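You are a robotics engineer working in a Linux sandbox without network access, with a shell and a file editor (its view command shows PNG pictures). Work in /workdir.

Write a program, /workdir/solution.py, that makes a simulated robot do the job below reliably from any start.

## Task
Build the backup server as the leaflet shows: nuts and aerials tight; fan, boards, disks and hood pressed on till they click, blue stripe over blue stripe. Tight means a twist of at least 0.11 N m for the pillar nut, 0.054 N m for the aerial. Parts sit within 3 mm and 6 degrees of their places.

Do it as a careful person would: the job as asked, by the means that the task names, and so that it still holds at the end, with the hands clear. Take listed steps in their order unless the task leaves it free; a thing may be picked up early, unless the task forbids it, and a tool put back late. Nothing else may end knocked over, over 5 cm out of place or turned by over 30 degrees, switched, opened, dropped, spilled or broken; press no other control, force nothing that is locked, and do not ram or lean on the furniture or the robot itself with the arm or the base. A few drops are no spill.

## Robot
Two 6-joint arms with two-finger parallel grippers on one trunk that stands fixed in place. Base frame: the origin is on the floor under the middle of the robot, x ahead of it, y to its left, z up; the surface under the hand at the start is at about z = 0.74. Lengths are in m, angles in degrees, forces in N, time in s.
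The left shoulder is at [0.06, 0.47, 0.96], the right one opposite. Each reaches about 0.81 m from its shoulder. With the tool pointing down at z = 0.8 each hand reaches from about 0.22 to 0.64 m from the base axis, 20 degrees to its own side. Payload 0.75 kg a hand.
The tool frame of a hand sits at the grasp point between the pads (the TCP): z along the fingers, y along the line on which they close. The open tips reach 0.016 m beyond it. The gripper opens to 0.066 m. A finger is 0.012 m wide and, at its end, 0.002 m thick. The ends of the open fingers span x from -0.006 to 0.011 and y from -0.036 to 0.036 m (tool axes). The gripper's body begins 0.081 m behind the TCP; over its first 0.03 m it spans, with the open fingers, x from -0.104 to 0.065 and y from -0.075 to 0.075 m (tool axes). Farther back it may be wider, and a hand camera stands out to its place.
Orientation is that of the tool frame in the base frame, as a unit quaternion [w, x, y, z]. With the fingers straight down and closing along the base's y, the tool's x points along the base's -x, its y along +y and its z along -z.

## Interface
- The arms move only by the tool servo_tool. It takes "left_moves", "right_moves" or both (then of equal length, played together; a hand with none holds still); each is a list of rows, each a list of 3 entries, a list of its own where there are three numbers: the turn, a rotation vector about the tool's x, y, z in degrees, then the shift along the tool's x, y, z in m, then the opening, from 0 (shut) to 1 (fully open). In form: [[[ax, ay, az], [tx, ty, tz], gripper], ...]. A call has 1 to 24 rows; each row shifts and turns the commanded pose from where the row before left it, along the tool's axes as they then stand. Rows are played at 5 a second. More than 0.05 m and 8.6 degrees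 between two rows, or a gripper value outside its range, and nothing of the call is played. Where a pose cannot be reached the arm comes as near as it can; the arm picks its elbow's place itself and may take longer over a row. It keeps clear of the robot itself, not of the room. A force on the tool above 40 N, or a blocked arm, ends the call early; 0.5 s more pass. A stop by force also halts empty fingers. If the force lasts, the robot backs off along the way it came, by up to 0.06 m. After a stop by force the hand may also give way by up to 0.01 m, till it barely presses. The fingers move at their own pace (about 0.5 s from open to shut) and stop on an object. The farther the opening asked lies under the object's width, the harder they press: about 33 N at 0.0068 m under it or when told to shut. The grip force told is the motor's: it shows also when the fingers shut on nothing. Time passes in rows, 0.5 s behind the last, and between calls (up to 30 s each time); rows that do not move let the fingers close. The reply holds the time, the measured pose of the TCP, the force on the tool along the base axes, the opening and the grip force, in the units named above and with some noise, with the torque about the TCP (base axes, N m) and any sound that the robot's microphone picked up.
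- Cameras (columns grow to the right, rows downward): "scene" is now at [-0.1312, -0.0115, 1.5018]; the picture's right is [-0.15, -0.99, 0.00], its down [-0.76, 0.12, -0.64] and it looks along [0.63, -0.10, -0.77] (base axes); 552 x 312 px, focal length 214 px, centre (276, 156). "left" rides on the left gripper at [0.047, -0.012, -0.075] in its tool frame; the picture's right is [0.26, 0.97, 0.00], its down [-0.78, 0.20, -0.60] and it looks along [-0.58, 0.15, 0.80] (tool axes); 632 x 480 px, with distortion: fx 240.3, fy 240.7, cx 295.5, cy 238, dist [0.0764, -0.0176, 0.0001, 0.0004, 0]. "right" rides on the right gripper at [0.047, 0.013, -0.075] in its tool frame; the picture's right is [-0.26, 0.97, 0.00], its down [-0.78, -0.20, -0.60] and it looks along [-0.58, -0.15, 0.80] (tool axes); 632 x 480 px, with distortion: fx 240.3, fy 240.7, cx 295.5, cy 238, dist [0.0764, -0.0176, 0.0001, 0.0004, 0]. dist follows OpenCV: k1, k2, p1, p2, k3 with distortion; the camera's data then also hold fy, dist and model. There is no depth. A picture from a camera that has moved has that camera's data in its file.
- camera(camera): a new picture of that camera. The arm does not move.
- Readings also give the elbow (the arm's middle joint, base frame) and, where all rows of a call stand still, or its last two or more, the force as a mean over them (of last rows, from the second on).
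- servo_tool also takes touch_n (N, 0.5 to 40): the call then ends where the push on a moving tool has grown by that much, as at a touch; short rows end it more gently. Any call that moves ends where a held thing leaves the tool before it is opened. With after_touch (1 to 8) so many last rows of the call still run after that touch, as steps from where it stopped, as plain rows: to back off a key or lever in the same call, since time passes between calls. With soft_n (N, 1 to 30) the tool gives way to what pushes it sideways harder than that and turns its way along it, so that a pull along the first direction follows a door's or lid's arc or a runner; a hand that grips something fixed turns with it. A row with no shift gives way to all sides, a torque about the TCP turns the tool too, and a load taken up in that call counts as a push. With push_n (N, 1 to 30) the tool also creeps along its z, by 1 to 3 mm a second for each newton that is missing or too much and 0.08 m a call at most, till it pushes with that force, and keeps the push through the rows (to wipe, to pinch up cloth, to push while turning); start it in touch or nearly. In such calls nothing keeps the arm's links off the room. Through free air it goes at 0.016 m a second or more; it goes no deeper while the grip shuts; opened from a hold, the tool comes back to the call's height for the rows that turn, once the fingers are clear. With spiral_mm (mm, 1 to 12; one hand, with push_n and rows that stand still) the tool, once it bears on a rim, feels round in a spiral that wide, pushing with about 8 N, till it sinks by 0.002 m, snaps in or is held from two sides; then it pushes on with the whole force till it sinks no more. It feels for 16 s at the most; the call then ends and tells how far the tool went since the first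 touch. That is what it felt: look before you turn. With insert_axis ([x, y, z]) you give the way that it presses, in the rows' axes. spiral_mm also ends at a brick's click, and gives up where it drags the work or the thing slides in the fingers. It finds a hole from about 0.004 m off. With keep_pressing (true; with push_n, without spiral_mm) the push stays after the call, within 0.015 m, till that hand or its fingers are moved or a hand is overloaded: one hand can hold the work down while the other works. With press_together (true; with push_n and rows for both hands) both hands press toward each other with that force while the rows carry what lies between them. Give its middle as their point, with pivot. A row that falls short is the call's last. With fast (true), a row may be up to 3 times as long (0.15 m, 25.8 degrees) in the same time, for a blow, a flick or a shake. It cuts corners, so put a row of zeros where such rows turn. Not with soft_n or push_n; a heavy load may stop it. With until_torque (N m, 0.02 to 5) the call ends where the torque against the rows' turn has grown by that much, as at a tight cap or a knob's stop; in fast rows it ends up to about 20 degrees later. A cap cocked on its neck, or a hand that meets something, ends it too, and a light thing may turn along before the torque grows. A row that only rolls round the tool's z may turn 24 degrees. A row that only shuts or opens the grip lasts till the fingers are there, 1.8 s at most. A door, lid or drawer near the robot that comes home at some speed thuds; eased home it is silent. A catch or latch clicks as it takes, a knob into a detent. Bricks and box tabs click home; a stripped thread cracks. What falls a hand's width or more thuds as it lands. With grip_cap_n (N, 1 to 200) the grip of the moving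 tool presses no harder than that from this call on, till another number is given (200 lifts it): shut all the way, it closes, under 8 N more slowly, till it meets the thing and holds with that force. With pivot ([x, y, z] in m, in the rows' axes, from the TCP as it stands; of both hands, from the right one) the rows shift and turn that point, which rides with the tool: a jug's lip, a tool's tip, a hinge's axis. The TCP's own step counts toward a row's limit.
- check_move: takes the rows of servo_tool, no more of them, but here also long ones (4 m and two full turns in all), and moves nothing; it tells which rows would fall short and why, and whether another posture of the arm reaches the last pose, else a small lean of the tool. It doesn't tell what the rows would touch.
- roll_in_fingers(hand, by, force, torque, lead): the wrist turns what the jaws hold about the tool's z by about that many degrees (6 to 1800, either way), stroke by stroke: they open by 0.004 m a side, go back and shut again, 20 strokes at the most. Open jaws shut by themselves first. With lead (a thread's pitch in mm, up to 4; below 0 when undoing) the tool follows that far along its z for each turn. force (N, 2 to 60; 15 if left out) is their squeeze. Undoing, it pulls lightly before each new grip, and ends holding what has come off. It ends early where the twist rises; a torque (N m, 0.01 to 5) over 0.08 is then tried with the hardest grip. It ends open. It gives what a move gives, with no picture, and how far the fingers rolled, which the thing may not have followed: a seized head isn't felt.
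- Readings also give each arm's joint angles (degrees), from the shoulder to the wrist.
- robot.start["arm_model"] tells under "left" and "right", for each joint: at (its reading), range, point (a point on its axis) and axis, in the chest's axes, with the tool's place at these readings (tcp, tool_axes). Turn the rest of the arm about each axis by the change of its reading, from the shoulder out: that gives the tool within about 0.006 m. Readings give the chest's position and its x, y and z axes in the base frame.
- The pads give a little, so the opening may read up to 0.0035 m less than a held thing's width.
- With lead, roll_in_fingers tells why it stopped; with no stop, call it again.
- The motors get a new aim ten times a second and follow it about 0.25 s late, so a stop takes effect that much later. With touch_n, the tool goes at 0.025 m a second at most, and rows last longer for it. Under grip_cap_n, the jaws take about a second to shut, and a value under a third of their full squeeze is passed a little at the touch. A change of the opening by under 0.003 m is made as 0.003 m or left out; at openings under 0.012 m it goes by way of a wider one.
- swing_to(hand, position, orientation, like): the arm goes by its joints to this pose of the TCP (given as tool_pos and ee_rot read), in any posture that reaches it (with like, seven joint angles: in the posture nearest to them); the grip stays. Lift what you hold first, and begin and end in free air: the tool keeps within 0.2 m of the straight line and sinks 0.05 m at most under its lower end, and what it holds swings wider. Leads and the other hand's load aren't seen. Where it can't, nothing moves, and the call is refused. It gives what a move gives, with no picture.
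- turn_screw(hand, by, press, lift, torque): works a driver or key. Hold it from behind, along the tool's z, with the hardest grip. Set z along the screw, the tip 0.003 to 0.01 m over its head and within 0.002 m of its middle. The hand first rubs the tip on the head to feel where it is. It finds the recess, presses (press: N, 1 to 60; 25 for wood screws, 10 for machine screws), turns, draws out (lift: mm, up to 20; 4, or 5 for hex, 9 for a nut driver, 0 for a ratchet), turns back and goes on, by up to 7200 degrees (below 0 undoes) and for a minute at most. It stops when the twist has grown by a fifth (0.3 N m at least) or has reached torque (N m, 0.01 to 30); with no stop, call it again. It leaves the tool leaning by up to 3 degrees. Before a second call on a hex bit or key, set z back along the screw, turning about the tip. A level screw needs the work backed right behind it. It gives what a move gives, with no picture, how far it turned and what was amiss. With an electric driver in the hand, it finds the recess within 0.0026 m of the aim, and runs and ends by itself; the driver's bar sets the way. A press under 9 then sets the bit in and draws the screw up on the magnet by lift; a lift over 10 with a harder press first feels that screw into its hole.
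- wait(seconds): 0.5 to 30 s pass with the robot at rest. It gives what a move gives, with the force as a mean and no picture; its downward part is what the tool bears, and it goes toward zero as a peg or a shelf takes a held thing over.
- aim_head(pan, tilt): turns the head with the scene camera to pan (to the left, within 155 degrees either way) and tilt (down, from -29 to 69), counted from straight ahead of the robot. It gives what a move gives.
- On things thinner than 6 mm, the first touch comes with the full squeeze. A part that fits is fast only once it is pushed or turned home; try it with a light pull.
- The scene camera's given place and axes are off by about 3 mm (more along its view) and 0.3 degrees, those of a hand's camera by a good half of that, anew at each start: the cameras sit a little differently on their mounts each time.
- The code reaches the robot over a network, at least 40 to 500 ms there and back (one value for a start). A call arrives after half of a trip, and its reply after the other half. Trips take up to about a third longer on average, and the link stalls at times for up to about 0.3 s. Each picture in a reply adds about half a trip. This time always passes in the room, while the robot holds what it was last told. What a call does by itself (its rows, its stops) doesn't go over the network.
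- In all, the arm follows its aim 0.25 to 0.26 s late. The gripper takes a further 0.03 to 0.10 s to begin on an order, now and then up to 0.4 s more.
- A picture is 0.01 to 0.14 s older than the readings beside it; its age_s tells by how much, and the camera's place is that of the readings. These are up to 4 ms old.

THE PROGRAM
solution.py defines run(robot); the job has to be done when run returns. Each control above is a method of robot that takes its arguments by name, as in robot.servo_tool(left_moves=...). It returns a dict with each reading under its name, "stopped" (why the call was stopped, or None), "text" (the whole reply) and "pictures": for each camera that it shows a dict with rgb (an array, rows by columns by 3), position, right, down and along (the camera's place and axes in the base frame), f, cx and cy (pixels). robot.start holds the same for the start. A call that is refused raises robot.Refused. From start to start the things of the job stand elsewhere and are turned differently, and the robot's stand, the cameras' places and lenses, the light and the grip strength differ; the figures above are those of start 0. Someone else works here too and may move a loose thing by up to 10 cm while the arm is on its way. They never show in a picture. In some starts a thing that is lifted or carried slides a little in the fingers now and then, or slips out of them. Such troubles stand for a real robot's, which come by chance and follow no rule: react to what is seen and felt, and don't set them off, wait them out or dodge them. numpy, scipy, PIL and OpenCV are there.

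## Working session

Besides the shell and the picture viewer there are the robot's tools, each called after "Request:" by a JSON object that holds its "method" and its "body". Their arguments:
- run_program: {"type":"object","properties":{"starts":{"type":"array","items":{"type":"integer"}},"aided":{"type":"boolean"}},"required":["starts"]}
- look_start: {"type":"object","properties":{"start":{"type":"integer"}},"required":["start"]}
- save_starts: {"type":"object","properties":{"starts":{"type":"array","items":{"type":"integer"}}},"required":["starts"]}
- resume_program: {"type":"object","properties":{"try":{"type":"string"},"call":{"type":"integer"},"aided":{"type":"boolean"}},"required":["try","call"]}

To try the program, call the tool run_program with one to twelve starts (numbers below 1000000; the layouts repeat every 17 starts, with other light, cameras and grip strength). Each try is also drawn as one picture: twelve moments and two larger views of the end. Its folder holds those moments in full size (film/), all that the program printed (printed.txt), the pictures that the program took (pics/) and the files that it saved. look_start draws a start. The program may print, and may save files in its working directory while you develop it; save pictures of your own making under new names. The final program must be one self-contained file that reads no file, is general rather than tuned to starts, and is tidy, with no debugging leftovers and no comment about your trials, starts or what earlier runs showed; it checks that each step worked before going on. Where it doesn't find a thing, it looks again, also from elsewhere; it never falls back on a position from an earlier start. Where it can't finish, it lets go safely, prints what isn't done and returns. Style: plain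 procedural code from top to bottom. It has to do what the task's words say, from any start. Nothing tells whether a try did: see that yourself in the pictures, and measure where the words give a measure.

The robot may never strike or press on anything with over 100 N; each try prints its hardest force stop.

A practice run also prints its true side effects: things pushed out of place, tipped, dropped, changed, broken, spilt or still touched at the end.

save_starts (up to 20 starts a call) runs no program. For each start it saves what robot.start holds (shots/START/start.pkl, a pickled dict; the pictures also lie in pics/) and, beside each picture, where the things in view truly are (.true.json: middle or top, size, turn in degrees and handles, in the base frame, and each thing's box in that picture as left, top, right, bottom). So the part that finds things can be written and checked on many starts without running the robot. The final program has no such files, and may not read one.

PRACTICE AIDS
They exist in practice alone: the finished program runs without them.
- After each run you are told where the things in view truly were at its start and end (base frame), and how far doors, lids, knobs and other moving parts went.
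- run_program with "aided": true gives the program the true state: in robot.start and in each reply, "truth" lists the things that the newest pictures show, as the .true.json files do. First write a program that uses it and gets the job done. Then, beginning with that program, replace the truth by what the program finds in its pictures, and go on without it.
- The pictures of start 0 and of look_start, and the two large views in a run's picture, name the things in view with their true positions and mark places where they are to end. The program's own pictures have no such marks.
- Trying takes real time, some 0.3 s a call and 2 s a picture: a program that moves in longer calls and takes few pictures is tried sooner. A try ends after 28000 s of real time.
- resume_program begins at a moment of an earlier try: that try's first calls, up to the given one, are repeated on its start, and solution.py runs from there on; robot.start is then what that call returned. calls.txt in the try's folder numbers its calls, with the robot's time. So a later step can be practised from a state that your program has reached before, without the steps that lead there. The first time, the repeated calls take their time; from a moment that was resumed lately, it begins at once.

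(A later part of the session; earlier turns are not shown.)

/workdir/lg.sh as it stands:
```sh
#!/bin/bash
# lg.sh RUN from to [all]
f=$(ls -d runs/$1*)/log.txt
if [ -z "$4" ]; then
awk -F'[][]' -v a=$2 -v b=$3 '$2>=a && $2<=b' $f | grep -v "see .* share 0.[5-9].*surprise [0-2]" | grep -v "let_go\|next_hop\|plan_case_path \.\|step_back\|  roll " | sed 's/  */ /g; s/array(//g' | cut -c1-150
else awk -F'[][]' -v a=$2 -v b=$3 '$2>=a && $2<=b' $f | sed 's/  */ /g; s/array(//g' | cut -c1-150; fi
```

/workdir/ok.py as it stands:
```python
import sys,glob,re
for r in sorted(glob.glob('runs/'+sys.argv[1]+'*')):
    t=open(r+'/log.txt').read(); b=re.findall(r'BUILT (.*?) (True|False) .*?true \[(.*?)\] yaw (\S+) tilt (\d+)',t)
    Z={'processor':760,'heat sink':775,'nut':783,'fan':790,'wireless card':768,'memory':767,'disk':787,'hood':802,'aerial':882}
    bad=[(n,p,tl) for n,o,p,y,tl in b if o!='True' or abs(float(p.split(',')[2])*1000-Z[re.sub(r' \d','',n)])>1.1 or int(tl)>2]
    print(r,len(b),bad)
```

Request:
{"method": "run_program", "body": {"starts": [202,203,204,205,206,207,208,209,210,211,212,213], "aided": true}}

```text
start 202: the program ran to its end; ended at 1521 s after 838 calls; force stops 0; side effects: none; picture: runs/073_start202/film.png
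truly, at the start (base frame, m): server case middle [0.539, 0.049, 0.757], turned -113.0 degrees; processor middle [0.378, -0.056, 0.764], turned -90.0 degrees; heat sink middle [0.348, 0.127, 0.753], turned -82.0 degrees; pillar nut middle [0.307, -0.177, 0.747], turned -124.0 degrees; pillar nut middle [0.339, 0.022, 0.747], turned -111.0 degrees; cooling fan middle [0.315, 0.305, 0.746], turned 151.0 degrees; memory module middle [0.455, 0.274, 0.769], turned -75.0 degrees; memory module middle [0.467, 0.232, 0.769], turned -75.0 degrees; wireless card middle [0.4, 0.237, 0.77], turned -75.0 degrees; hard disk middle [0.569, 0.304, 0.789], turned -75.0 degrees; hard disk middle [0.58, 0.261, 0.789], turned -75.0 degrees; server hood middle [0.55, -0.173, 0.792], turned -2.0 degrees; aerial middle [0.379, -0.193, 0.796], turned -90.0 degrees; aerial middle [0.38, -0.238, 0.796], turned -90.0 degrees; slotted holder middle [0.509, 0.266, 0.754], turned -75.0 degrees; webcam middle [0.425, 0.425, 0.749], turned -6.0 degrees
truly, at the end (base frame, m): server case middle [0.361, 0.075, 0.757], turned 1.0 degrees; server hood middle [0.361, 0.075, 0.802], turned 1.0 degrees; aerial middle [0.285, 0.125, 0.882], turned 34.0 degrees; aerial middle [0.435, 0.128, 0.882], turned -103.0 degrees; webcam middle [0.425, 0.425, 0.749], turned -6.0 degrees; brown pizza box left front ear middle [0.378, 0.581, 0.741], turned to -0.0 degrees (shut 90.0, open 0.0); brown pizza box inner wall middle [0.485, 0.524, 0.741], turned to -0.0 degrees (shut 90.0, open 0.0); brown pizza box wall top middle [0.485, 0.552, 0.741], turned to -0.0 degrees (shut 90.0, open 0.0); brown pizza box front wall middle [0.485, 0.581, 0.741], turned to -0.0 degrees (shut 90.0, open 0.0); brown pizza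 box left side middle [0.378, 0.688, 0.741], turned to -0.0 degrees (shut 90.0, open 0.0); usb hub middle [0.555, 0.43, 0.748], turned 5.0 degrees; brown pizza box middle [0.485, 0.688, 0.741], turned 0.0 degrees; slotted holder middle [0.509, 0.266, 0.754], turned -75.0 degrees; brown pizza box right front ear middle [0.592, 0.581, 0.741], turned to -0.0 degrees (shut 90.0, open 0.0); peg holder middle [0.378, -0.143, 0.751], turned -90.0 degrees
truly, parts that move: brown pizza box left front ear turns from 90 (shut) to 0 (open) degrees: -0 at the start, -0 to -0 on the way, -0 at the end; brown pizza box inner wall turns from 90 (shut) to 0 (open) degrees: -0 at the start, -0 to -0 on the way, -0 at the end; brown pizza box wall top turns from 90 (shut) to 0 (open) degrees: -0 at the start, -0 to -0 on the way, -0 at the end; brown pizza box front wall turns from 90 (shut) to 0 (open) degrees: -0 at the start, -0 to -0 on the way, -0 at the end; brown pizza box left side turns from 90 (shut) to 0 (open) degrees: -0 at the start, -0 to -0 on the way, -0 at the end; brown pizza box right front ear turns from 90 (shut) to 0 (open) degrees: -0 at the start, -0 to -0 on the way, -0 at the end
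[838] The server is built.

start 203: the program ran to its end; ended at 554 s after 341 calls; force stops 0; side effects: none; picture: runs/073_start203/film.png
truly, at the start (base frame, m): server case middle [0.478, 0.073, 0.757], turned -81.0 degrees; processor middle [0.304, 0.021, 0.764], turned -90.0 degrees; heat sink middle [0.317, 0.16, 0.753], turned -90.0 degrees; pillar nut middle [0.232, 0.072, 0.747], turned 163.0 degrees; pillar nut middle [0.236, 0.128, 0.747], turned -118.0 degrees; cooling fan middle [0.301, 0.368, 0.746], turned -30.0 degrees; memory module middle [0.389, 0.283, 0.769], turned -89.0 degrees; memory module middle [0.389, 0.239, 0.769], turned -89.0 degrees; wireless card middle [0.326, 0.26, 0.77], turned -89.0 degrees; hard disk middle [0.506, 0.284, 0.789], turned -89.0 degrees; hard disk middle [0.506, 0.24, 0.789], turned -89.0 degrees; server hood middle [0.462, -0.14, 0.792], turned 1.0 degrees; aerial middle [0.304, -0.116, 0.796], turned -90.0 degrees; aerial middle [0.305, -0.161, 0.796], turned -90.0 degrees; peg holder middle [0.304, -0.066, 0.751], turned -90.0 degrees; slotted holder middle [0.438, 0.261, 0.754], turned -89.0 degrees
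truly, at the end (base frame, m): server case middle [0.437, 0.066, 0.757], turned 19.0 degrees; heat sink middle [0.405, 0.054, 0.776], turned -161.0 degrees; pillar nut middle [0.232, 0.072, 0.747], turned 163.0 degrees; pillar nut middle [0.236, 0.128, 0.747], turned -118.0 degrees; cooling fan middle [0.301, 0.368, 0.746], turned -30.0 degrees; memory module middle [0.389, 0.283, 0.769], turned -89.0 degrees; memory module middle [0.389, 0.239, 0.769], turned -89.0 degrees; wireless card middle [0.326, 0.26, 0.77], turned -89.0 degrees; hard disk middle [0.506, 0.284, 0.789], turned -89.0 degrees; hard disk middle [0.506, 0.24, 0.789], turned -89.0 degrees; server hood middle [0.462, -0.14, 0.792], turned 1.0 degrees; aerial middle [0.304, -0.116, 0.796], turned -90.0 degrees; aerial middle [0.305, -0.161, 0.796], turned -90.0 degrees; peg holder middle [0.304, -0.066, 0.751], turned -90.0 degrees; slotted holder middle [0.438, 0.261, 0.754], turned -89.0 degrees; leaflet middle [0.754, 0.01, 0.873], turned -82.0 degrees
truly, parts that move: brown pizza box left front ear turns from 90 (shut) to 0 (open) degrees: -0 at the start, -0 to -0 on the way, -0 at the end
[153] Setback with the heat sink: the heat sink does not go home
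[192] Setback with the heat sink: the heat sink is off its seat
[216] Setback with the heat sink: the heat sink is off its seat
[241] Setback with the heat sink: the heat sink is off its seat
[265] Setback with the heat sink: the heat sink is off its seat
[289] Setback with the heat sink: the heat sink is off its seat
[314] Setback with the heat sink: the heat sink is off its seat
[341] Setback with the heat sink: the heat sink is off its seat
ABORT too many setbacks

start 204: the program ran to its end; ended at 1495 s after 890 calls; force stops 0; side effects: none; picture: runs/073_start204/film.png
truly, at the start (base frame, m): server case middle [0.513, -0.009, 0.757], turned -96.0 degrees; processor middle [0.313, -0.097, 0.764], turned -91.0 degrees; heat sink middle [0.309, 0.056, 0.753], turned -94.0 degrees; pillar nut middle [0.382, -0.076, 0.747], turned 24.0 degrees; pillar nut middle [0.234, -0.302, 0.747], turned -164.0 degrees; cooling fan middle [0.331, -0.012, 0.746], turned -92.0 degrees; memory module middle [0.359, 0.196, 0.769], turned -85.0 degrees; memory module middle [0.363, 0.153, 0.769], turned -85.0 degrees; wireless card middle [0.298, 0.17, 0.77], turned -85.0 degrees; hard disk middle [0.476, 0.206, 0.789], turned -85.0 degrees; hard disk middle [0.479, 0.162, 0.789], turned -85.0 degrees; server hood middle [0.461, -0.218, 0.792], turned -2.0 degrees; aerial middle [0.312, -0.234, 0.796], turned -91.0 degrees; aerial middle [0.311, -0.279, 0.796], turned -91.0 degrees; peg holder middle [0.312, -0.184, 0.751], turned -91.0 degrees; slotted holder middle [0.41, 0.178, 0.754], turned -85.0 degrees
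truly, at the end (base frame, m): server case middle [0.314, 0.023, 0.757], turned 175.0 degrees; heat sink middle [0.347, 0.019, 0.775], turned -4.0 degrees; pillar nut middle [0.351, 0.064, 0.783], turned -167.0 degrees; wireless card middle [0.386, 0.072, 0.768], turned 175.0 degrees; hard disk middle [0.269, 0.026, 0.787], turned 175.0 degrees; hard disk middle [0.237, 0.029, 0.787], turned 175.0 degrees; server hood middle [0.314, 0.023, 0.802], turned 175.0 degrees; aerial middle [0.384, -0.036, 0.882], turned 10.0 degrees; aerial middle [0.235, -0.023, 0.882], turned 40.0 degrees; brown pizza box left front ear middle [0.328, 0.531, 0.741], turned to -0.0 degrees (shut 90.0, open 0.0); webcam middle [0.375, 0.375, 0.749], turned -6.0 degrees; brown pizza box inner wall middle [0.435, 0.474, 0.741], turned to -0.0 degrees (shut 90.0, open 0.0); brown pizza box wall top middle [0.435, 0.502, 0.741], turned to -0.0 degrees (shut 90.0, open 0.0); brown pizza box front wall middle [0.435, 0.531, 0.741], turned to -0.0 degrees (shut 90.0, open 0.0); brown pizza box left side middle [0.328, 0.638, 0.741], turned to -0.0 degrees (shut 90.0, open 0.0); brown pizza box middle [0.435, 0.638, 0.741], turned 0.0 degrees
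truly, parts that move: brown pizza box left front ear turns from 90 (shut) to 0 (open) degrees: -0 at the start, -0 to -0 on the way, -0 at the end; brown pizza box inner wall turns from 90 (shut) to 0 (open) degrees: -0 at the start, -0 to -0 on the way, -0 at the end; brown pizza box wall top turns from 90 (shut) to 0 (open) degrees: -0 at the start, -0 to -0 on the way, -0 at the end; brown pizza box front wall turns from 90 (shut) to 0 (open) degrees: -0 at the start, -0 to -0 on the way, -0 at the end; brown pizza box left side turns from 90 (shut) to 0 (open) degrees: -0 at the start, -0 to -0 on the way, -0 at the end
[890] The server is built.

start 205: the program ran to its end; ended at 1746 s after 929 calls; force stops 0; side effects: none; picture: runs/073_start205/film.png
truly, at the start (base frame, m): server case middle [0.557, -0.017, 0.757], turned -83.0 degrees; processor middle [0.338, -0.078, 0.764], turned -98.0 degrees; heat sink middle [0.387, 0.008, 0.753], turned -95.0 degrees; pillar nut middle [0.323, -0.147, 0.761], turned 60.0 degrees; pillar nut middle [0.353, -0.249, 0.747], turned -175.0 degrees; cooling fan middle [0.372, 0.125, 0.746], turned -19.0 degrees; memory module middle [0.462, 0.257, 0.769], turned -95.0 degrees; memory module middle [0.458, 0.213, 0.769], turned -95.0 degrees; wireless card middle [0.397, 0.24, 0.77], turned -95.0 degrees; hard disk middle [0.578, 0.247, 0.789], turned -95.0 degrees; hard disk middle [0.575, 0.203, 0.789], turned -95.0 degrees; server hood middle [0.524, -0.247, 0.792], turned 2.0 degrees; aerial middle [0.319, -0.214, 0.796], turned -98.0 degrees; aerial middle [0.312, -0.258, 0.796], turned -98.0 degrees; peg holder middle [0.326, -0.164, 0.751], turned -98.0 degrees; slotted holder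 middle [0.509, 0.231, 0.754], turned -95.0 degrees
truly, at the end (base frame, m): server hood middle [0.323, 0.054, 0.802], turned 94.0 degrees; aerial middle [0.276, -0.024, 0.882], turned 34.0 degrees; aerial middle [0.266, 0.126, 0.882], turned 3.0 degrees; brown pizza box left front ear middle [0.378, 0.531, 0.741], turned to -0.0 degrees (shut 90.0, open 0.0); webcam middle [0.425, 0.375, 0.749], turned -6.0 degrees; brown pizza box left side middle [0.378, 0.638, 0.741], turned to -0.0 degrees (shut 90.0, open 0.0); brown pizza box inner wall middle [0.485, 0.474, 0.741], turned to -0.0 degrees (shut 90.0, open 0.0); brown pizza box wall top middle [0.485, 0.502, 0.741], turned to -0.0 degrees (shut 90.0, open 0.0); brown pizza box front wall middle [0.485, 0.531, 0.741], turned to -0.0 degrees (shut 90.0, open 0.0); brown pizza box middle [0.485, 0.638, 0.741], turned 0.0 degrees; usb hub middle [0.555, 0.38, 0.748], turned 5.0 degrees; brown pizza box left back ear middle [0.378, 0.745, 0.741], turned to 0.0 degrees (shut 90.0, open 0.0); peg holder middle [0.324, -0.166, 0.751], turned -99.0 degrees; brown pizza box right front ear middle [0.592, 0.531, 0.741], turned to -0.0 degrees (shut 90.0, open 0.0); slotted holder middle [0.509, 0.231, 0.754], turned -95.0 degrees
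truly, parts that move: brown pizza box left front ear turns from 90 (shut) to 0 (open) degrees: -0 at the start, -0 to -0 on the way, -0 at the end; brown pizza box left side turns from 90 (shut) to 0 (open) degrees: -0 at the start, -0 to -0 on the way, -0 at the end; brown pizza box inner wall turns from 90 (shut) to 0 (open) degrees: -0 at the start, -0 to -0 on the way, -0 at the end; brown pizza box wall top turns from 90 (shut) to 0 (open) degrees: -0 at the start, -0 to -0 on the way, -0 at the end; brown pizza box front wall turns from 90 (shut) to 0 (open) degrees: -0 at the start, -0 to -0 on the way, -0 at the end; brown pizza box left back ear turns from 90 (shut) to 0 (open) degrees: 0 at the start, 0 to 0 on the way, 0 at the end; brown pizza box right front ear turns from 90 (shut) to 0 (open) degrees: -0 at the start, -0 to -0 on the way, -0 at the end
[929] The server is built.

start 206: the program ran to its end; ended at 1594 s after 1030 calls; force stops 0; side effects: none; picture: runs/073_start206/film.png
truly, at the start (base frame, m): server case middle [0.599, 0.05, 0.757], turned 0.0 degrees; processor middle [0.357, -0.026, 0.764], turned -88.0 degrees; heat sink middle [0.442, 0.122, 0.753], turned -6.0 degrees; pillar nut middle [0.567, 0.16, 0.747], turned 75.0 degrees; pillar nut middle [0.338, 0.152, 0.747], turned -118.0 degrees; cooling fan middle [0.365, 0.057, 0.746], turned 8.0 degrees; memory module middle [0.487, 0.291, 0.769], turned -84.0 degrees; memory module middle [0.492, 0.247, 0.769], turned -84.0 degrees; wireless card middle [0.427, 0.263, 0.77], turned -84.0 degrees; hard disk middle [0.604, 0.302, 0.789], turned -84.0 degrees; hard disk middle [0.608, 0.258, 0.789], turned -84.0 degrees; server hood middle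 [0.569, -0.158, 0.792], turned -23.0 degrees; aerial middle [0.361, -0.163, 0.796], turned -88.0 degrees; aerial middle [0.363, -0.208, 0.796], turned -88.0 degrees; peg holder middle [0.36, -0.113, 0.751], turned -88.0 degrees; slotted holder middle [0.539, 0.274, 0.754], turned -84.0 degrees
truly, at the end (base frame, m): server case middle [0.506, -0.122, 0.757], turned 121.0 degrees; server hood middle [0.506, -0.122, 0.802], turned 120.0 degrees; aerial middle [0.499, -0.213, 0.882], turned 137.0 degrees; aerial middle [0.423, -0.084, 0.882], turned 30.0 degrees; brown pizza box left front ear middle [0.428, 0.581, 0.741], turned to -0.0 degrees (shut 90.0, open 0.0); webcam middle [0.475, 0.425, 0.749], turned -6.0 degrees; brown pizza box inner wall middle [0.535, 0.524, 0.741], turned to -0.0 degrees (shut 90.0, open 0.0); brown pizza box left side middle [0.428, 0.688, 0.741], turned to -0.0 degrees (shut 90.0, open 0.0); brown pizza box wall top middle [0.535, 0.552, 0.741], turned to -0.0 degrees (shut 90.0, open 0.0); brown pizza box front wall middle [0.535, 0.581, 0.741], turned to -0.0 degrees (shut 90.0, open 0.0); slotted holder middle [0.538, 0.274, 0.754], turned -84.0 degrees; usb hub middle [0.605, 0.43, 0.748], turned 5.0 degrees
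truly, parts that move: brown pizza box left front ear turns from 90 (shut) to 0 (open) degrees: -0 at the start, -0 to -0 on the way, -0 at the end; brown pizza box inner wall turns from 90 (shut) to 0 (open) degrees: -0 at the start, -0 to -0 on the way, -0 at the end; brown pizza box left side turns from 90 (shut) to 0 (open) degrees: -0 at the start, -0 to -0 on the way, -0 at the end; brown pizza box wall top turns from 90 (shut) to 0 (open) degrees: -0 at the start, -0 to -0 on the way, -0 at the end; brown pizza box front wall turns from 90 (shut) to 0 (open) degrees: -0 at the start, -0 to -0 on the way, -0 at the end
[166] Setback with the heat sink: the heat sink is not where it was
[1030] The server is built.

start 207: the program ran to its end; ended at 1564 s after 723 calls; force stops 0; side effects: none; picture: runs/073_start207/film.png
truly, at the start (base frame, m): server case middle [0.547, 0.045, 0.757], turned -92.0 degrees; processor middle [0.318, -0.053, 0.764], turned -82.0 degrees; heat sink middle [0.342, 0.106, 0.753], turned -90.0 degrees; pillar nut middle [0.394, 0.161, 0.747], turned -158.0 degrees; pillar nut middle [0.382, -0.191, 0.747], turned 4.0 degrees; cooling fan middle [0.413, -0.054, 0.746], turned -97.0 degrees; memory module middle [0.43, 0.277, 0.769], turned -95.0 degrees; memory module middle [0.426, 0.233, 0.769], turned -95.0 degrees; wireless card middle [0.366, 0.261, 0.77], turned -95.0 degrees; hard disk middle [0.547, 0.267, 0.789], turned -95.0 degrees; hard disk middle [0.543, 0.223, 0.789], turned -95.0 degrees; server hood middle [0.544, -0.185, 0.792], turned -5.0 degrees; aerial middle [0.338, -0.189, 0.796], turned -82.0 degrees; aerial middle [0.344, -0.234, 0.796], turned -82.0 degrees; peg holder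 middle [0.331, -0.14, 0.751], turned -82.0 degrees; slotted holder middle [0.478, 0.251, 0.754], turned -95.0 degrees
truly, at the end (base frame, m): server case middle [0.344, 0.092, 0.757], turned 95.0 degrees; heat sink middle [0.348, 0.059, 0.775], turned -85.0 degrees; pillar nut middle [0.406, -0.094, 0.754], turned -12.0 degrees; cooling fan middle [0.411, -0.063, 0.746], turned 162.0 degrees; memory module middle [0.43, 0.277, 0.769], turned -95.0 degrees; memory module middle [0.426, 0.233, 0.769], turned -95.0 degrees; wireless card middle [0.366, 0.261, 0.77], turned -95.0 degrees; hard disk middle [0.547, 0.267, 0.789], turned -95.0 degrees; hard disk middle [0.543, 0.223, 0.789], turned -95.0 degrees; server hood middle [0.55, -0.181, 0.792], turned -5.0 degrees; aerial middle [0.338, -0.189, 0.796], turned -82.0 degrees; aerial middle [0.344, -0.234, 0.796], turned -82.0 degrees; peg holder middle [0.33, -0.14, 0.751], turned -82.0 degrees; webcam middle [0.425, 0.425, 0.749], turned -6.0 degrees; brown pizza box left front ear middle [0.378, 0.581, 0.741], turned to -0.0 degrees (shut 90.0, open 0.0); slotted holder middle [0.478, 0.251, 0.754], turned -95.0 degrees
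truly, parts that move: brown pizza box left front ear turns from 90 (shut) to 0 (open) degrees: -0 at the start, -0 to -0 on the way, -0 at the end; brown pizza box inner wall turns from 90 (shut) to 0 (open) degrees: -0 at the start, -0 to -0 on the way, -0 at the end; brown pizza box wall top turns from 90 (shut) to 0 (open) degrees: -0 at the start, -0 to -0 on the way, -0 at the end
[333] Setback with the nut 2: the fingers do not get round the nut 2
[352] Setback with the nut 2: the nut 2 is not where it was
[404] Setback with the nut 2: the nut 2 is not where it was
[520] Setback with the nut 2: the nut 2 is not where it was
[573] Setback with the nut 2: the nut 2 is not where it was
[623] Setback with the nut 2: the nut 2 is not where it was
[673] Setback with the nut 2: the nut 2 is not where it was
[723] Setback with the nut 2: the nut 2 is not where it was
ABORT too many setbacks

start 208: the program ran to its end; ended at 1828 s after 1059 calls; force stops 0; side effects: none; picture: runs/073_start208/film.png
truly, at the start (base frame, m): server case middle [0.478, 0.067, 0.757], turned 92.0 degrees; processor middle [0.351, 0.012, 0.764], turned -89.0 degrees; heat sink middle [0.339, 0.17, 0.753], turned -162.0 degrees; pillar nut middle [0.308, -0.23, 0.747], turned 170.0 degrees; pillar nut middle [0.294, -0.178, 0.747], turned -96.0 degrees; cooling fan middle [0.319, 0.28, 0.746], turned -115.0 degrees; memory module middle [0.456, 0.328, 0.769], turned -95.0 degrees; memory module middle [0.452, 0.284, 0.769], turned -95.0 degrees; wireless card middle [0.391, 0.312, 0.77], turned -95.0 degrees; hard disk middle [0.573, 0.317, 0.789], turned -95.0 degrees; hard disk middle [0.568, 0.273, 0.789], turned -95.0 degrees; server hood middle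 [0.536, -0.127, 0.792], turned 0.0 degrees; aerial middle [0.354, -0.125, 0.796], turned -89.0 degrees; aerial middle [0.355, -0.17, 0.796], turned -89.0 degrees; peg holder middle [0.353, -0.075, 0.751], turned -89.0 degrees; slotted holder middle [0.503, 0.301, 0.754], turned -95.0 degrees
truly, at the end (base frame, m): server case middle [0.39, 0.168, 0.757], turned 75.0 degrees; server hood middle [0.39, 0.168, 0.802], turned 75.0 degrees; aerial middle [0.321, 0.108, 0.882], turned -27.0 degrees; aerial middle [0.359, 0.254, 0.882], turned -60.0 degrees; webcam middle [0.425, 0.475, 0.749], turned -6.0 degrees; brown pizza box left front ear middle [0.378, 0.631, 0.741], turned to -0.0 degrees (shut 90.0, open 0.0); brown pizza box inner wall middle [0.485, 0.574, 0.741], turned to -0.0 degrees (shut 90.0, open 0.0); brown pizza box wall top middle [0.485, 0.602, 0.741], turned to -0.0 degrees (shut 90.0, open 0.0); brown pizza box front wall middle [0.485, 0.631, 0.741], turned to -0.0 degrees (shut 90.0, open 0.0); usb hub middle [0.555, 0.48, 0.748], turned 5.0 degrees; slotted holder middle [0.504, 0.305, 0.754], turned -97.0 degrees; brown pizza box left side middle [0.378, 0.738, 0.741], turned to -0.0 degrees (shut 90.0, open 0.0)
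truly, parts that move: brown pizza box left front ear turns from 90 (shut) to 0 (open) degrees: -0 at the start, -0 to -0 on the way, -0 at the end; brown pizza box inner wall turns from 90 (shut) to 0 (open) degrees: -0 at the start, -0 to -0 on the way, -0 at the end; brown pizza box wall top turns from 90 (shut) to 0 (open) degrees: -0 at the start, -0 to -0 on the way, -0 at the end; brown pizza box front wall turns from 90 (shut) to 0 (open) degrees: -0 at the start, -0 to -0 on the way, -0 at the end; brown pizza box left side turns from 90 (shut) to 0 (open) degrees: -0 at the start, -0 to -0 on the way, -0 at the end
[112] Setback with the processor: the processor is not where it was
[743] Setback with the hood: the hood is not where it was
[818] Setback with the hood: the hood does not go home
[1059] The server is built.

start 209: the program ran to its end; ended at 1779 s after 932 calls; force stops 0; side effects: none; picture: runs/073_start209/film.png
truly, at the start (base frame, m): server case middle [0.603, -0.029, 0.757], turned -95.0 degrees; processor middle [0.416, -0.109, 0.764], turned -96.0 degrees; heat sink middle [0.6, 0.295, 0.753], turned 91.0 degrees; pillar nut middle [0.335, -0.102, 0.747], turned 130.0 degrees; pillar nut middle [0.358, -0.289, 0.753], turned 172.0 degrees; cooling fan middle [0.406, 0.032, 0.746], turned -148.0 degrees; memory module middle [0.417, 0.21, 0.769], turned -90.0 degrees; memory module middle [0.417, 0.166, 0.769], turned -90.0 degrees; wireless card middle [0.354, 0.188, 0.77], turned -90.0 degrees; hard disk middle [0.534, 0.209, 0.789], turned -90.0 degrees; hard disk middle [0.534, 0.165, 0.789], turned -90.0 degrees; server hood middle [0.568, -0.236, 0.792], turned -7.0 degrees; aerial middle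 [0.402, -0.245, 0.796], turned -96.0 degrees; aerial middle [0.398, -0.29, 0.796], turned -96.0 degrees; peg holder middle [0.407, -0.195, 0.751], turned -96.0 degrees; slotted holder middle [0.467, 0.188, 0.754], turned -90.0 degrees
truly, at the end (base frame, m): server case middle [0.404, 0.059, 0.757], turned 1.0 degrees; server hood middle [0.404, 0.059, 0.802], turned 1.0 degrees; aerial middle [0.328, 0.109, 0.882], turned 106.0 degrees; aerial middle [0.478, 0.113, 0.882], turned 121.0 degrees; brown pizza box left front ear middle [0.428, 0.531, 0.741], turned to -0.0 degrees (shut 90.0, open 0.0); webcam middle [0.475, 0.375, 0.749], turned -6.0 degrees; brown pizza box left side middle [0.428, 0.638, 0.741], turned to -0.0 degrees (shut 90.0, open 0.0); brown pizza box inner wall middle [0.535, 0.474, 0.741], turned to -0.0 degrees (shut 90.0, open 0.0); brown pizza box wall top middle [0.535, 0.502, 0.741], turned to -0.0 degrees (shut 90.0, open 0.0); brown pizza box front wall middle [0.535, 0.531, 0.741], turned to -0.0 degrees (shut 90.0, open 0.0); peg holder middle [0.406, -0.197, 0.751], turned -96.0 degrees; brown pizza box middle [0.535, 0.638, 0.741], turned 0.0 degrees; brown pizza box left back ear middle [0.428, 0.745, 0.741], turned to 0.0 degrees (shut 90.0, open 0.0); usb hub middle [0.605, 0.38, 0.748], turned 5.0 degrees; slotted holder middle [0.467, 0.188, 0.754], turned -90.0 degrees
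truly, parts that move: brown pizza box left front ear turns from 90 (shut) to 0 (open) degrees: -0 at the start, -0 to -0 on the way, -0 at the end; brown pizza box left side turns from 90 (shut) to 0 (open) degrees: -0 at the start, -0 to -0 on the way, -0 at the end; brown pizza box inner wall turns from 90 (shut) to 0 (open) degrees: -0 at the start, -0 to -0 on the way, -0 at the end; brown pizza box wall top turns from 90 (shut) to 0 (open) degrees: -0 at the start, -0 to -0 on the way, -0 at the end; brown pizza box front wall turns from 90 (shut) to 0 (open) degrees: -0 at the start, -0 to -0 on the way, -0 at the end; brown pizza box left back ear turns from 90 (shut) to 0 (open) degrees: 0 at the start, 0 to 0 on the way, 0 at the end
[157] Setback with the heat sink: the heat sink is not where it was
[932] The server is built.

start 210: the program ran to its end; ended at 1498 s after 868 calls; force stops 0; side effects: none; picture: runs/073_start210/film.png
truly, at the start (base frame, m): server case middle [0.448, 0.027, 0.757], turned -95.0 degrees; processor middle [0.224, -0.019, 0.764], turned -93.0 degrees; heat sink middle [0.301, 0.097, 0.753], turned 161.0 degrees; pillar nut middle [0.301, 0.011, 0.747], turned 133.0 degrees; pillar nut middle [0.276, -0.096, 0.747], turned 67.0 degrees; cooling fan middle [0.321, -0.05, 0.746], turned 87.0 degrees; memory module middle [0.324, 0.255, 0.769], turned -95.0 degrees; memory module middle [0.32, 0.211, 0.769], turned -95.0 degrees; wireless card middle [0.26, 0.239, 0.77], turned -95.0 degrees; hard disk middle [0.441, 0.244, 0.789], turned -95.0 degrees; hard disk middle [0.437, 0.201, 0.789], turned -95.0 degrees; server hood middle [0.438, -0.191, 0.792], turned 7.0 degrees; aerial middle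 [0.216, -0.156, 0.796], turned -93.0 degrees; aerial middle [0.214, -0.201, 0.796], turned -93.0 degrees; peg holder middle [0.219, -0.106, 0.751], turned -93.0 degrees; slotted holder middle [0.372, 0.229, 0.754], turned -95.0 degrees
truly, at the end (base frame, m): server case middle [0.347, 0.027, 0.757], turned -102.0 degrees; server hood middle [0.347, 0.027, 0.802], turned -102.0 degrees; aerial middle [0.413, 0.09, 0.882], turned 160.0 degrees; aerial middle [0.383, -0.057, 0.882], turned 123.0 degrees; webcam middle [0.325, 0.425, 0.749], turned -6.0 degrees; brown pizza box left front ear middle [0.278, 0.581, 0.741], turned to -0.0 degrees (shut 90.0, open 0.0); brown pizza box inner wall middle [0.385, 0.524, 0.741], turned to -0.0 degrees (shut 90.0, open 0.0); brown pizza box wall top middle [0.385, 0.552, 0.741], turned to -0.0 degrees (shut 90.0, open 0.0); brown pizza box front wall middle [0.385, 0.581, 0.741], turned to -0.0 degrees (shut 90.0, open 0.0); usb hub middle [0.455, 0.43, 0.748], turned 5.0 degrees; brown pizza box left side middle [0.278, 0.688, 0.741], turned to -0.0 degrees (shut 90.0, open 0.0); brown pizza box right front ear middle [0.492, 0.581, 0.741], turned to -0.0 degrees (shut 90.0, open 0.0); brown pizza box middle [0.385, 0.688, 0.741], turned 0.0 degrees; slotted holder middle [0.371, 0.229, 0.754], turned -95.0 degrees; brown pizza box right side middle [0.492, 0.688, 0.741], turned to -0.0 degrees (shut 90.0, open 0.0); brown pizza box left back ear middle [0.278, 0.795, 0.741], turned to 0.0 degrees (shut 90.0, open 0.0)
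truly, parts that move: brown pizza box left front ear turns from 90 (shut) to 0 (open) degrees: -0 at the start, -0 to -0 on the way, -0 at the end; brown pizza box inner wall turns from 90 (shut) to 0 (open) degrees: -0 at the start, -0 to -0 on the way, -0 at the end; brown pizza box wall top turns from 90 (shut) to 0 (open) degrees: -0 at the start, -0 to -0 on the way, -0 at the end; brown pizza box front wall turns from 90 (shut) to 0 (open) degrees: -0 at the start, -0 to -0 on the way, -0 at the end; brown pizza box left side turns from 90 (shut) to 0 (open) degrees: -0 at the start, -0 to -0 on the way, -0 at the end; brown pizza box right front ear turns from 90 (shut) to 0 (open) degrees: -0 at the start, -0 to -0 on the way, -0 at the end; brown pizza box right side turns from 90 (shut) to 0 (open) degrees: -0 at the start, -0 to -0 on the way, -0 at the end; brown pizza box left back ear turns from 90 (shut) to 0 (open) degrees: 0 at the start, 0 to 0 on the way, 0 at the end
[868] The server is built.

start 211: the program ran to its end; ended at 1725 s after 1020 calls; force stops 0; side effects: none; picture: runs/073_start211/film.png
truly, at the start (base frame, m): server case middle [0.562, 0.002, 0.757], turned -85.0 degrees; processor middle [0.317, -0.055, 0.764], turned -82.0 degrees; heat sink middle [0.334, 0.054, 0.753], turned 38.0 degrees; pillar nut middle [0.342, -0.137, 0.761], turned -24.0 degrees; pillar nut middle [0.391, -0.328, 0.747], turned -117.0 degrees; cooling fan middle [0.318, 0.191, 0.746], turned -98.0 degrees; memory module middle [0.461, 0.222, 0.769], turned -87.0 degrees; memory module middle [0.463, 0.178, 0.769], turned -87.0 degrees; wireless card middle [0.399, 0.196, 0.77], turned -87.0 degrees; hard disk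 middle [0.578, 0.228, 0.789], turned -87.0 degrees; hard disk middle [0.58, 0.184, 0.789], turned -87.0 degrees; server hood middle [0.543, -0.24, 0.792], turned 6.0 degrees; aerial middle [0.335, -0.19, 0.796], turned -82.0 degrees; aerial middle [0.341, -0.235, 0.796], turned -82.0 degrees; peg holder middle [0.329, -0.141, 0.751], turned -82.0 degrees; slotted holder middle [0.512, 0.202, 0.754], turned -87.0 degrees
truly, at the end (base frame, m): server case middle [0.375, 0.07, 0.757], turned -1.0 degrees; server hood middle [0.375, 0.07, 0.802], turned -1.0 degrees; aerial middle [0.302, 0.124, 0.882], turned 88.0 degrees; aerial middle [0.452, 0.121, 0.882], turned 59.0 degrees; brown pizza box left front ear middle [0.378, 0.531, 0.741], turned to -0.0 degrees (shut 90.0, open 0.0); webcam middle [0.425, 0.375, 0.749], turned -6.0 degrees; brown pizza box left side middle [0.378, 0.638, 0.741], turned to -0.0 degrees (shut 90.0, open 0.0); brown pizza box inner wall middle [0.485, 0.474, 0.741], turned to -0.0 degrees (shut 90.0, open 0.0); brown pizza box wall top middle [0.485, 0.502, 0.741], turned to -0.0 degrees (shut 90.0, open 0.0); brown pizza box front wall middle [0.485, 0.531, 0.741], turned to -0.0 degrees (shut 90.0, open 0.0); brown pizza box middle [0.485, 0.638, 0.741], turned 0.0 degrees; usb hub middle [0.555, 0.38, 0.748], turned 5.0 degrees; brown pizza box left back ear middle [0.378, 0.745, 0.741], turned to 0.0 degrees (shut 90.0, open 0.0); brown pizza box right front ear middle [0.592, 0.531, 0.741], turned to -0.0 degrees (shut 90.0, open 0.0); peg holder middle [0.328, -0.144, 0.751], turned -83.0 degrees
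truly, parts that move: brown pizza box left front ear turns from 90 (shut) to 0 (open) degrees: -0 at the start, -0 to -0 on the way, -0 at the end; brown pizza box left side turns from 90 (shut) to 0 (open) degrees: -0 at the start, -0 to -0 on the way, -0 at the end; brown pizza box inner wall turns from 90 (shut) to 0 (open) degrees: -0 at the start, -0 to -0 on the way, -0 at the end; brown pizza box wall top turns from 90 (shut) to 0 (open) degrees: -0 at the start, -0 to -0 on the way, -0 at the end; brown pizza box front wall turns from 90 (shut) to 0 (open) degrees: -0 at the start, -0 to -0 on the way, -0 at the end; brown pizza box left back ear turns from 90 (shut) to 0 (open) degrees: 0 at the start, 0 to 0 on the way, 0 at the end; brown pizza box right front ear turns from 90 (shut) to 0 (open) degrees: -0 at the start, -0 to -0 on the way, -0 at the end
[330] Setback with the nut 2: the nut 2 is not where it was
[1020] The server is built.

start 212: the program ran to its end; ended at 1557 s after 919 calls; force stops 0; side effects: none; picture: runs/073_start212/film.png
truly, at the start (base frame, m): server case middle [0.551, 0.131, 0.757], turned -82.0 degrees; processor middle [0.315, 0.025, 0.764], turned -83.0 degrees; heat sink middle [0.363, 0.243, 0.753], turned -78.0 degrees; pillar nut middle [0.281, 0.115, 0.747], turned -173.0 degrees; pillar nut middle [0.379, -0.088, 0.747], turned -18.0 degrees; cooling fan middle [0.374, 0.162, 0.746], turned -83.0 degrees; memory module middle [0.438, 0.399, 0.769], turned -87.0 degrees; memory module middle [0.44, 0.355, 0.769], turned -87.0 degrees; wireless card middle [0.376, 0.373, 0.77], turned -87.0 degrees; hard disk middle [0.555, 0.405, 0.789], turned -87.0 degrees; hard disk middle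 [0.557, 0.361, 0.789], turned -87.0 degrees; server hood middle [0.54, -0.095, 0.792], turned 0.0 degrees; aerial middle [0.332, -0.111, 0.796], turned -83.0 degrees; aerial middle [0.338, -0.155, 0.796], turned -83.0 degrees; peg holder middle [0.326, -0.061, 0.751], turned -83.0 degrees; slotted holder middle [0.489, 0.379, 0.754], turned -87.0 degrees
truly, at the end (base frame, m): server case middle [0.432, 0.128, 0.757], turned 19.0 degrees; server hood middle [0.432, 0.128, 0.802], turned 19.0 degrees; aerial middle [0.344, 0.152, 0.882], turned -107.0 degrees; aerial middle [0.485, 0.202, 0.882], turned -84.0 degrees; webcam middle [0.425, 0.525, 0.749], turned -6.0 degrees; slotted holder middle [0.488, 0.379, 0.754], turned -87.0 degrees; brown pizza box left front ear middle [0.378, 0.681, 0.741], turned to -0.0 degrees (shut 90.0, open 0.0); brown pizza box inner wall middle [0.485, 0.624, 0.741], turned to -0.0 degrees (shut 90.0, open 0.0); usb hub middle [0.555, 0.53, 0.748], turned 5.0 degrees; brown pizza box wall top middle [0.485, 0.652, 0.741], turned to -0.0 degrees (shut 90.0, open 0.0); brown pizza box front wall middle [0.485, 0.681, 0.741], turned to -0.0 degrees (shut 90.0, open 0.0)
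truly, parts that move: brown pizza box left front ear turns from 90 (shut) to 0 (open) degrees: -0 at the start, -0 to -0 on the way, -0 at the end; brown pizza box inner wall turns from 90 (shut) to 0 (open) degrees: -0 at the start, -0 to -0 on the way, -0 at the end; brown pizza box wall top turns from 90 (shut) to 0 (open) degrees: -0 at the start, -0 to -0 on the way, -0 at the end; brown pizza box front wall turns from 90 (shut) to 0 (open) degrees: -0 at the start, -0 to -0 on the way, -0 at the end
[919] The server is built.

start 213: the program ran to its end; ended at 1522 s after 882 calls; force stops 0; side effects: none; picture: runs/073_start213/film.png
truly, at the start (base frame, m): server case middle [0.487, 0.055, 0.757], turned -79.0 degrees; processor middle [0.308, -0.07, 0.764], turned -96.0 degrees; heat sink middle [0.302, 0.138, 0.753], turned -105.0 degrees; pillar nut middle [0.358, 0.041, 0.747], turned -159.0 degrees; cooling fan middle [0.268, 0.045, 0.746], turned -111.0 degrees; memory module middle [0.34, 0.284, 0.769], turned -97.0 degrees; memory module middle [0.334, 0.241, 0.769], turned -97.0 degrees; wireless card middle [0.275, 0.27, 0.77], turned -97.0 degrees; hard disk middle [0.456, 0.27, 0.789], turned -97.0 degrees; hard disk middle [0.451, 0.227, 0.789], turned -97.0 degrees; server hood middle [0.47, -0.177, 0.792], turned 175.0 degrees; aerial middle [0.294, -0.207, 0.796], turned -96.0 degrees; aerial middle [0.29, -0.251, 0.796], turned -96.0 degrees; peg holder middle [0.299, -0.157, 0.751], turned -96.0 degrees; slotted holder middle [0.386, 0.257, 0.754], turned -97.0 degrees; webcam middle [0.375, 0.425, 0.749], turned -6.0 degrees
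truly, at the end (base frame, m): server case middle [0.368, 0.049, 0.757], turned -125.0 degrees; server hood middle [0.368, 0.049, 0.802], turned -125.0 degrees; aerial middle [0.454, 0.08, 0.882], turned -142.0 degrees; aerial middle [0.367, -0.042, 0.882], turned 24.0 degrees; webcam middle [0.375, 0.425, 0.749], turned -6.0 degrees; brown pizza box left front ear middle [0.328, 0.581, 0.741], turned to -0.0 degrees (shut 90.0, open 0.0); brown pizza box inner wall middle [0.435, 0.524, 0.741], turned to -0.0 degrees (shut 90.0, open 0.0); brown pizza box wall top middle [0.435, 0.552, 0.741], turned to -0.0 degrees (shut 90.0, open 0.0); brown pizza box front wall middle [0.435, 0.581, 0.741], turned to -0.0 degrees (shut 90.0, open 0.0); brown pizza box left side middle [0.328, 0.688, 0.741], turned to -0.0 degrees (shut 90.0, open 0.0); usb hub middle [0.505, 0.43, 0.748], turned 5.0 degrees; slotted holder middle [0.386, 0.257, 0.754], turned -97.0 degrees; brown pizza box middle [0.435, 0.688, 0.741], turned 0.0 degrees; brown pizza box right front ear middle [0.542, 0.581, 0.741], turned to -0.0 degrees (shut 90.0, open 0.0); peg holder middle [0.297, -0.159, 0.751], turned -96.0 degrees; brown pizza box left back ear middle [0.328, 0.795, 0.741], turned to 0.0 degrees (shut 90.0, open 0.0)
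truly, parts that move: brown pizza box inner wall turns from 90 (shut) to 0 (open) degrees: -0 at the start, -0 to -0 on the way, -0 at the end; brown pizza box left front ear turns from 90 (shut) to 0 (open) degrees: -0 at the start, -0 to -0 on the way, -0 at the end; brown pizza box wall top turns from 90 (shut) to 0 (open) degrees: -0 at the start, -0 to -0 on the way, -0 at the end; brown pizza box front wall turns from 90 (shut) to 0 (open) degrees: -0 at the start, -0 to -0 on the way, -0 at the end; brown pizza box left side turns from 90 (shut) to 0 (open) degrees: -0 at the start, -0 to -0 on the way, -0 at the end; brown pizza box right front ear turns from 90 (shut) to 0 (open) degrees: -0 at the start, -0 to -0 on the way, -0 at the end; brown pizza box left back ear turns from 90 (shut) to 0 (open) degrees: 0 at the start, 0 to 0 on the way, 0 at the end
[67] Setback with the processor: the nut 1 is not where it was
[882] The server is built.
```

```bash
cd /workdir; python3 ok.py 073; ./lg.sh 073_start203 85 220 | grep -v "CHECKP" | cut -c1-170 | head -70
```

```text
runs/073_start202 13 []
runs/073_start203 1 [('processor', '0.409, 0.056, 0.761', '5')]
runs/073_start204 13 []
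runs/073_start205 13 []
runs/073_start206 13 []
runs/073_start207 3 []
runs/073_start208 13 []
runs/073_start209 13 []
runs/073_start210 13 []
runs/073_start211 13 []
runs/073_start212 13 []
runs/073_start213 13 []
[85] draw_case done 41s ([-0.4, -1.9, -0. , -0. , 0. , -0.2]), 'true [0.437, 0.066, 0.757] yaw 19.0 tilt 0 est-true [ 1. -0. 0.]')
[85] pick left processor [303 21 761 -90 0] lean 0 w 38 at [0. 0. 2.]
[93] pick done 7s ('F [-1.8 3.3 3.6] T [-0.09 -0.04 0.03] w 36.4 sq 33', [-0.4, -0. , -1.5, -0. , -0.3, -0. ]))
[95] held processor [ 0.3 -0.1 -1.9 -0.5 -0.1 0. ] true [0.305, 0.02, 0.796] yaw -89.0 tilt 1 est-true [ 1. 1. -1.]
[95] set_down processor
[95] put left [332 162 740 0 0]
[98] held processor [ 0.2 -0.1 -2. -0.6 -0.1 0. ] true [0.33, 0.161, 0.772] yaw 1.0 tilt 2 est-true [ 2. 2. -0.]
[106] put done 13s F [ 0.2 0.6 -2.6] T [-0.06 0. -0.04] w 48.3 sq 0
[106] pick left processor [332 162 740 0 0] lean 0 w 38 at [0. 0. 2.]
[116] pick done 10s ('F [-1.2 1.5 5.5] T [ 0.13 -0.04 0. ] w 36.4 sq 33', [-2.6, -0. , 0.9, 0. , -0.2, 0. ]))
[118] held processor [-1.5 0. -0. -0.1 -0.6 -0.1] true [0.332, 0.162, 0.773] yaw 1.0 tilt 1 est-true [ 1. 1. -0.]
[118] line_up left [-33 0 17 0 0] 0.006500000000000001 False
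[121] held processor [-1.4 0. -0.1 -0.1 -0.5 -0.1] true [0.407, 0.056, 0.794] yaw 19.0 tilt 1 est-true [ 0. -0. -1.]
[123] held processor [-1.2 0.1 -0.3 0.1 -0.5 -0.2] true [0.408, 0.055, 0.771] yaw 20.0 tilt 1 est-true [ 0. 0. -1.]
[124] line_up done 7s [-1.2 0.1 -0.3 0.1 -0.5 -0.2]
[125] push to 0.0 2N -> [ 2.1 -0.9 2. ] [-0.4 -0.1 0.1] F [-3.4 4.2 6.7] T [0.17 0.02 0.07] w 36.4 sq 32
[126] push to 0.0 5N -> [ 2.3 -1.2 1.8] [ 0.1 -0.1 -0.2] F [-4.7 7. 8.5] T [ 0.1 -0.1 -0.02] w 36.4 sq 32
[130] BUILT processor True calls 99 real 166 true [0.409, 0.056, 0.761] yaw 17.0 tilt 5 est-true [-2. -0. -1.]
[130] pick left heat sink [260 222 740 0 0] lean 0 w 46 at [ 0. 0. 14.]
[140] pick done 12s ('F [ 2. -1.9 5. ] T [ 0.2 0.14 -0.01] w 45.1 sq 32', [-0.6, -0. , 0.1, -0. , 0. , -0. ]))
[142] held heat sink [-0.7 0. -0.4 0. -0.2 0.1] true [0.259, 0.22, 0.784] yaw -180.0 tilt 1 est-true [ 2. 3. -1.]
[142] line_up left [-33 0 22 180 0] 0.014 False
[146] held heat sink [-0.6 0. -0.2 0.1 -0.1 0.1] true [0.408, 0.056, 0.817] yaw 20.0 tilt 0 est-true [ 0. 1. -0.]
[148] held heat sink [-0.5 0. -0.3 0.1 -0.1 0.1] true [0.406, 0.055, 0.791] yaw 19.0 tilt 0 est-true [ 1. 1. -0.]
[150] line_up done 12s [-0.5 0. -0.3 0.1 -0.1 0.1]
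[151] push to 7.5 0N -> [0.1 0.8 9. ] [-0.1 0. -0. ] F [0.3 0.2 1.4] T [0.04 0.04 0.01] w 45.1 sq 33
[152] push to 4.0 3N -> [-0. 1.1 2.6] [ 0.1 0. -0. ] F [ 1.4 -1.9 4.2] T [ 0.11 -0.09 0.03] w 45.1 sq 32
[153] push to 0.0 5N -> [ 0.5 -0.3 2.6] [ 0.3 0.3 -0.2] F [-1.5 1.1 7.3] T [ 0.15 -0.03 0. ] w 45.1 sq 33
[153] PRINT Setback with the heat sink: the heat sink does not go home
[154] set_down heat sink
[154] put left [344 174 740 90 0]
[158] held heat sink [-0.5 0. -0.2 0.1 -0.1 0.1] true [0.344, 0.173, 0.783] yaw -89.0 tilt 0 est-true [2. 2. 0.]
[165] put done 14s F [ 0.3 -0.4 -3. ] T [-0.06 -0.04 -0.04] w 56.1 sq 0
[165] pick left heat sink [346 173 740 90 0] lean 0 w 46 at [ 0. 0. 14.]
[174] pick done 11s ('F [-0.1 -0.6 4.7] T [ 0.04 -0.17 -0.02] w 45.1 sq 33', [ 0.7, -0. , -0.2, -0. , -0. , -0. ]))
[176] held heat sink [ 1. -0. -0.5 -0.1 -0.1 -0.2] true [0.346, 0.172, 0.782] yaw -89.0 tilt 0 est-true [ 1. 2. -0.]
[176] line_up left [-33 0 22 0 0] 0.014 False
[179] held heat sink [ 1.1 -0. -0.5 -0.1 -0.1 -0.2] true [0.406, 0.056, 0.818] yaw -161.0 tilt 0 est-true [ 1. 0. -1.]
[181] held heat sink [ 1.2 -0. -0.6 -0.1 -0.1 -0.2] true [0.407, 0.055, 0.793] yaw -161.0 tilt 0 est-true [ 1. 0. -1.]
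[182] line_up done 8s [ 1.2 -0. -0.6 -0.1 -0.1 -0.2]
[183] push to 7.5 0N -> [ 0.9 -1.1 10.5] [-0.4 -0.2 -0.1] F [ 0.1 -1.9 3.6] T [ 0.3 0.11 -0.04] w 45.1 sq 33
[186] push to 7.5 0N -> [-1.5 1.1 8.6] [-0.4 -0.1 -0.1] F [ 0.8 -0.9 0.8] T [ 0.01 0.03 -0.05] w 45.1 sq 33
[187] push to 3.6 3N -> [-0.9 0.9 2.4] [ 0. -0.1 -0.1] F [-3.7 2.6 2.7] T [-0.09 -0.06 0. ] w 45.1 sq 33
[188] push to 0.0 5N -> [-0.4 0.5 2.1] [-0.1 -0.3 -0.1] F [ 1.4 -1.8 10. ] T [ 0.21 -0.15 0.03] w 45.1 sq 33
[192] PRINT Setback with the heat sink: the heat sink is off its seat
[193] pick left heat sink [407 56 763 18 5] lean 0 w 46 at [ 0. 0. 14.]
[201] pick done 6s ('F [-1.3 1.7 1.8] T [-0.06 -0.08 -0.03] w 45.1 sq 33', [ 0. , 0. , 0.2, 0. , -0.1, -0. ]))
[203] held heat sink [ 0.4 0. 0. -0.1 0.2 -0.2] true [0.404, 0.056, 0.806] yaw -161.0 tilt 5 est-true [ 1. 0. -0.]
[203] line_up left [-33 0 22 0 0] 0.014 False
[206] held heat sink [ 0.4 0. 0. -0. 0.2 -0.2] true [0.408, 0.057, 0.819] yaw -160.0 tilt 0 est-true [ 0. 0. -0.]
[208] held heat sink [ 0.5 0. 0. -0. 0.2 -0.2] true [0.408, 0.055, 0.793] yaw -161.0 tilt 0 est-true [ 0. 0. -1.]
[209] line_up done 7s [ 0.5 0. 0. -0. 0.2 -0.2]
[210] push to 7.5 0N -> [-1.3 0.5 7.8] [-0.1 0.1 0.1] F [0.6 0. 1.7] T [ 0.04 -0.01 0. ] w 45.1 sq 33
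[211] push to 2.8 3N -> [-1.4 1.1 2.4] [-0.1 -0.2 -0.1] F [-2.3 3.5 3.9] T [-0.08 -0.18 -0.02] w 45.1 sq 33
[212] push to 0.0 5N -> [-0.6 -0. 2.2] [-0.2 0. 0.1] F [-4.3 4.9 8.2] T [ 0.15 -0.07 -0.03] w 45.1 sq 33
[216] PRINT Setback with the heat sink: the heat sink is off its seat
[217] pick left heat sink [406 56 763 19 5] lean 0 w 46 at [ 0. 0. 14.]
```

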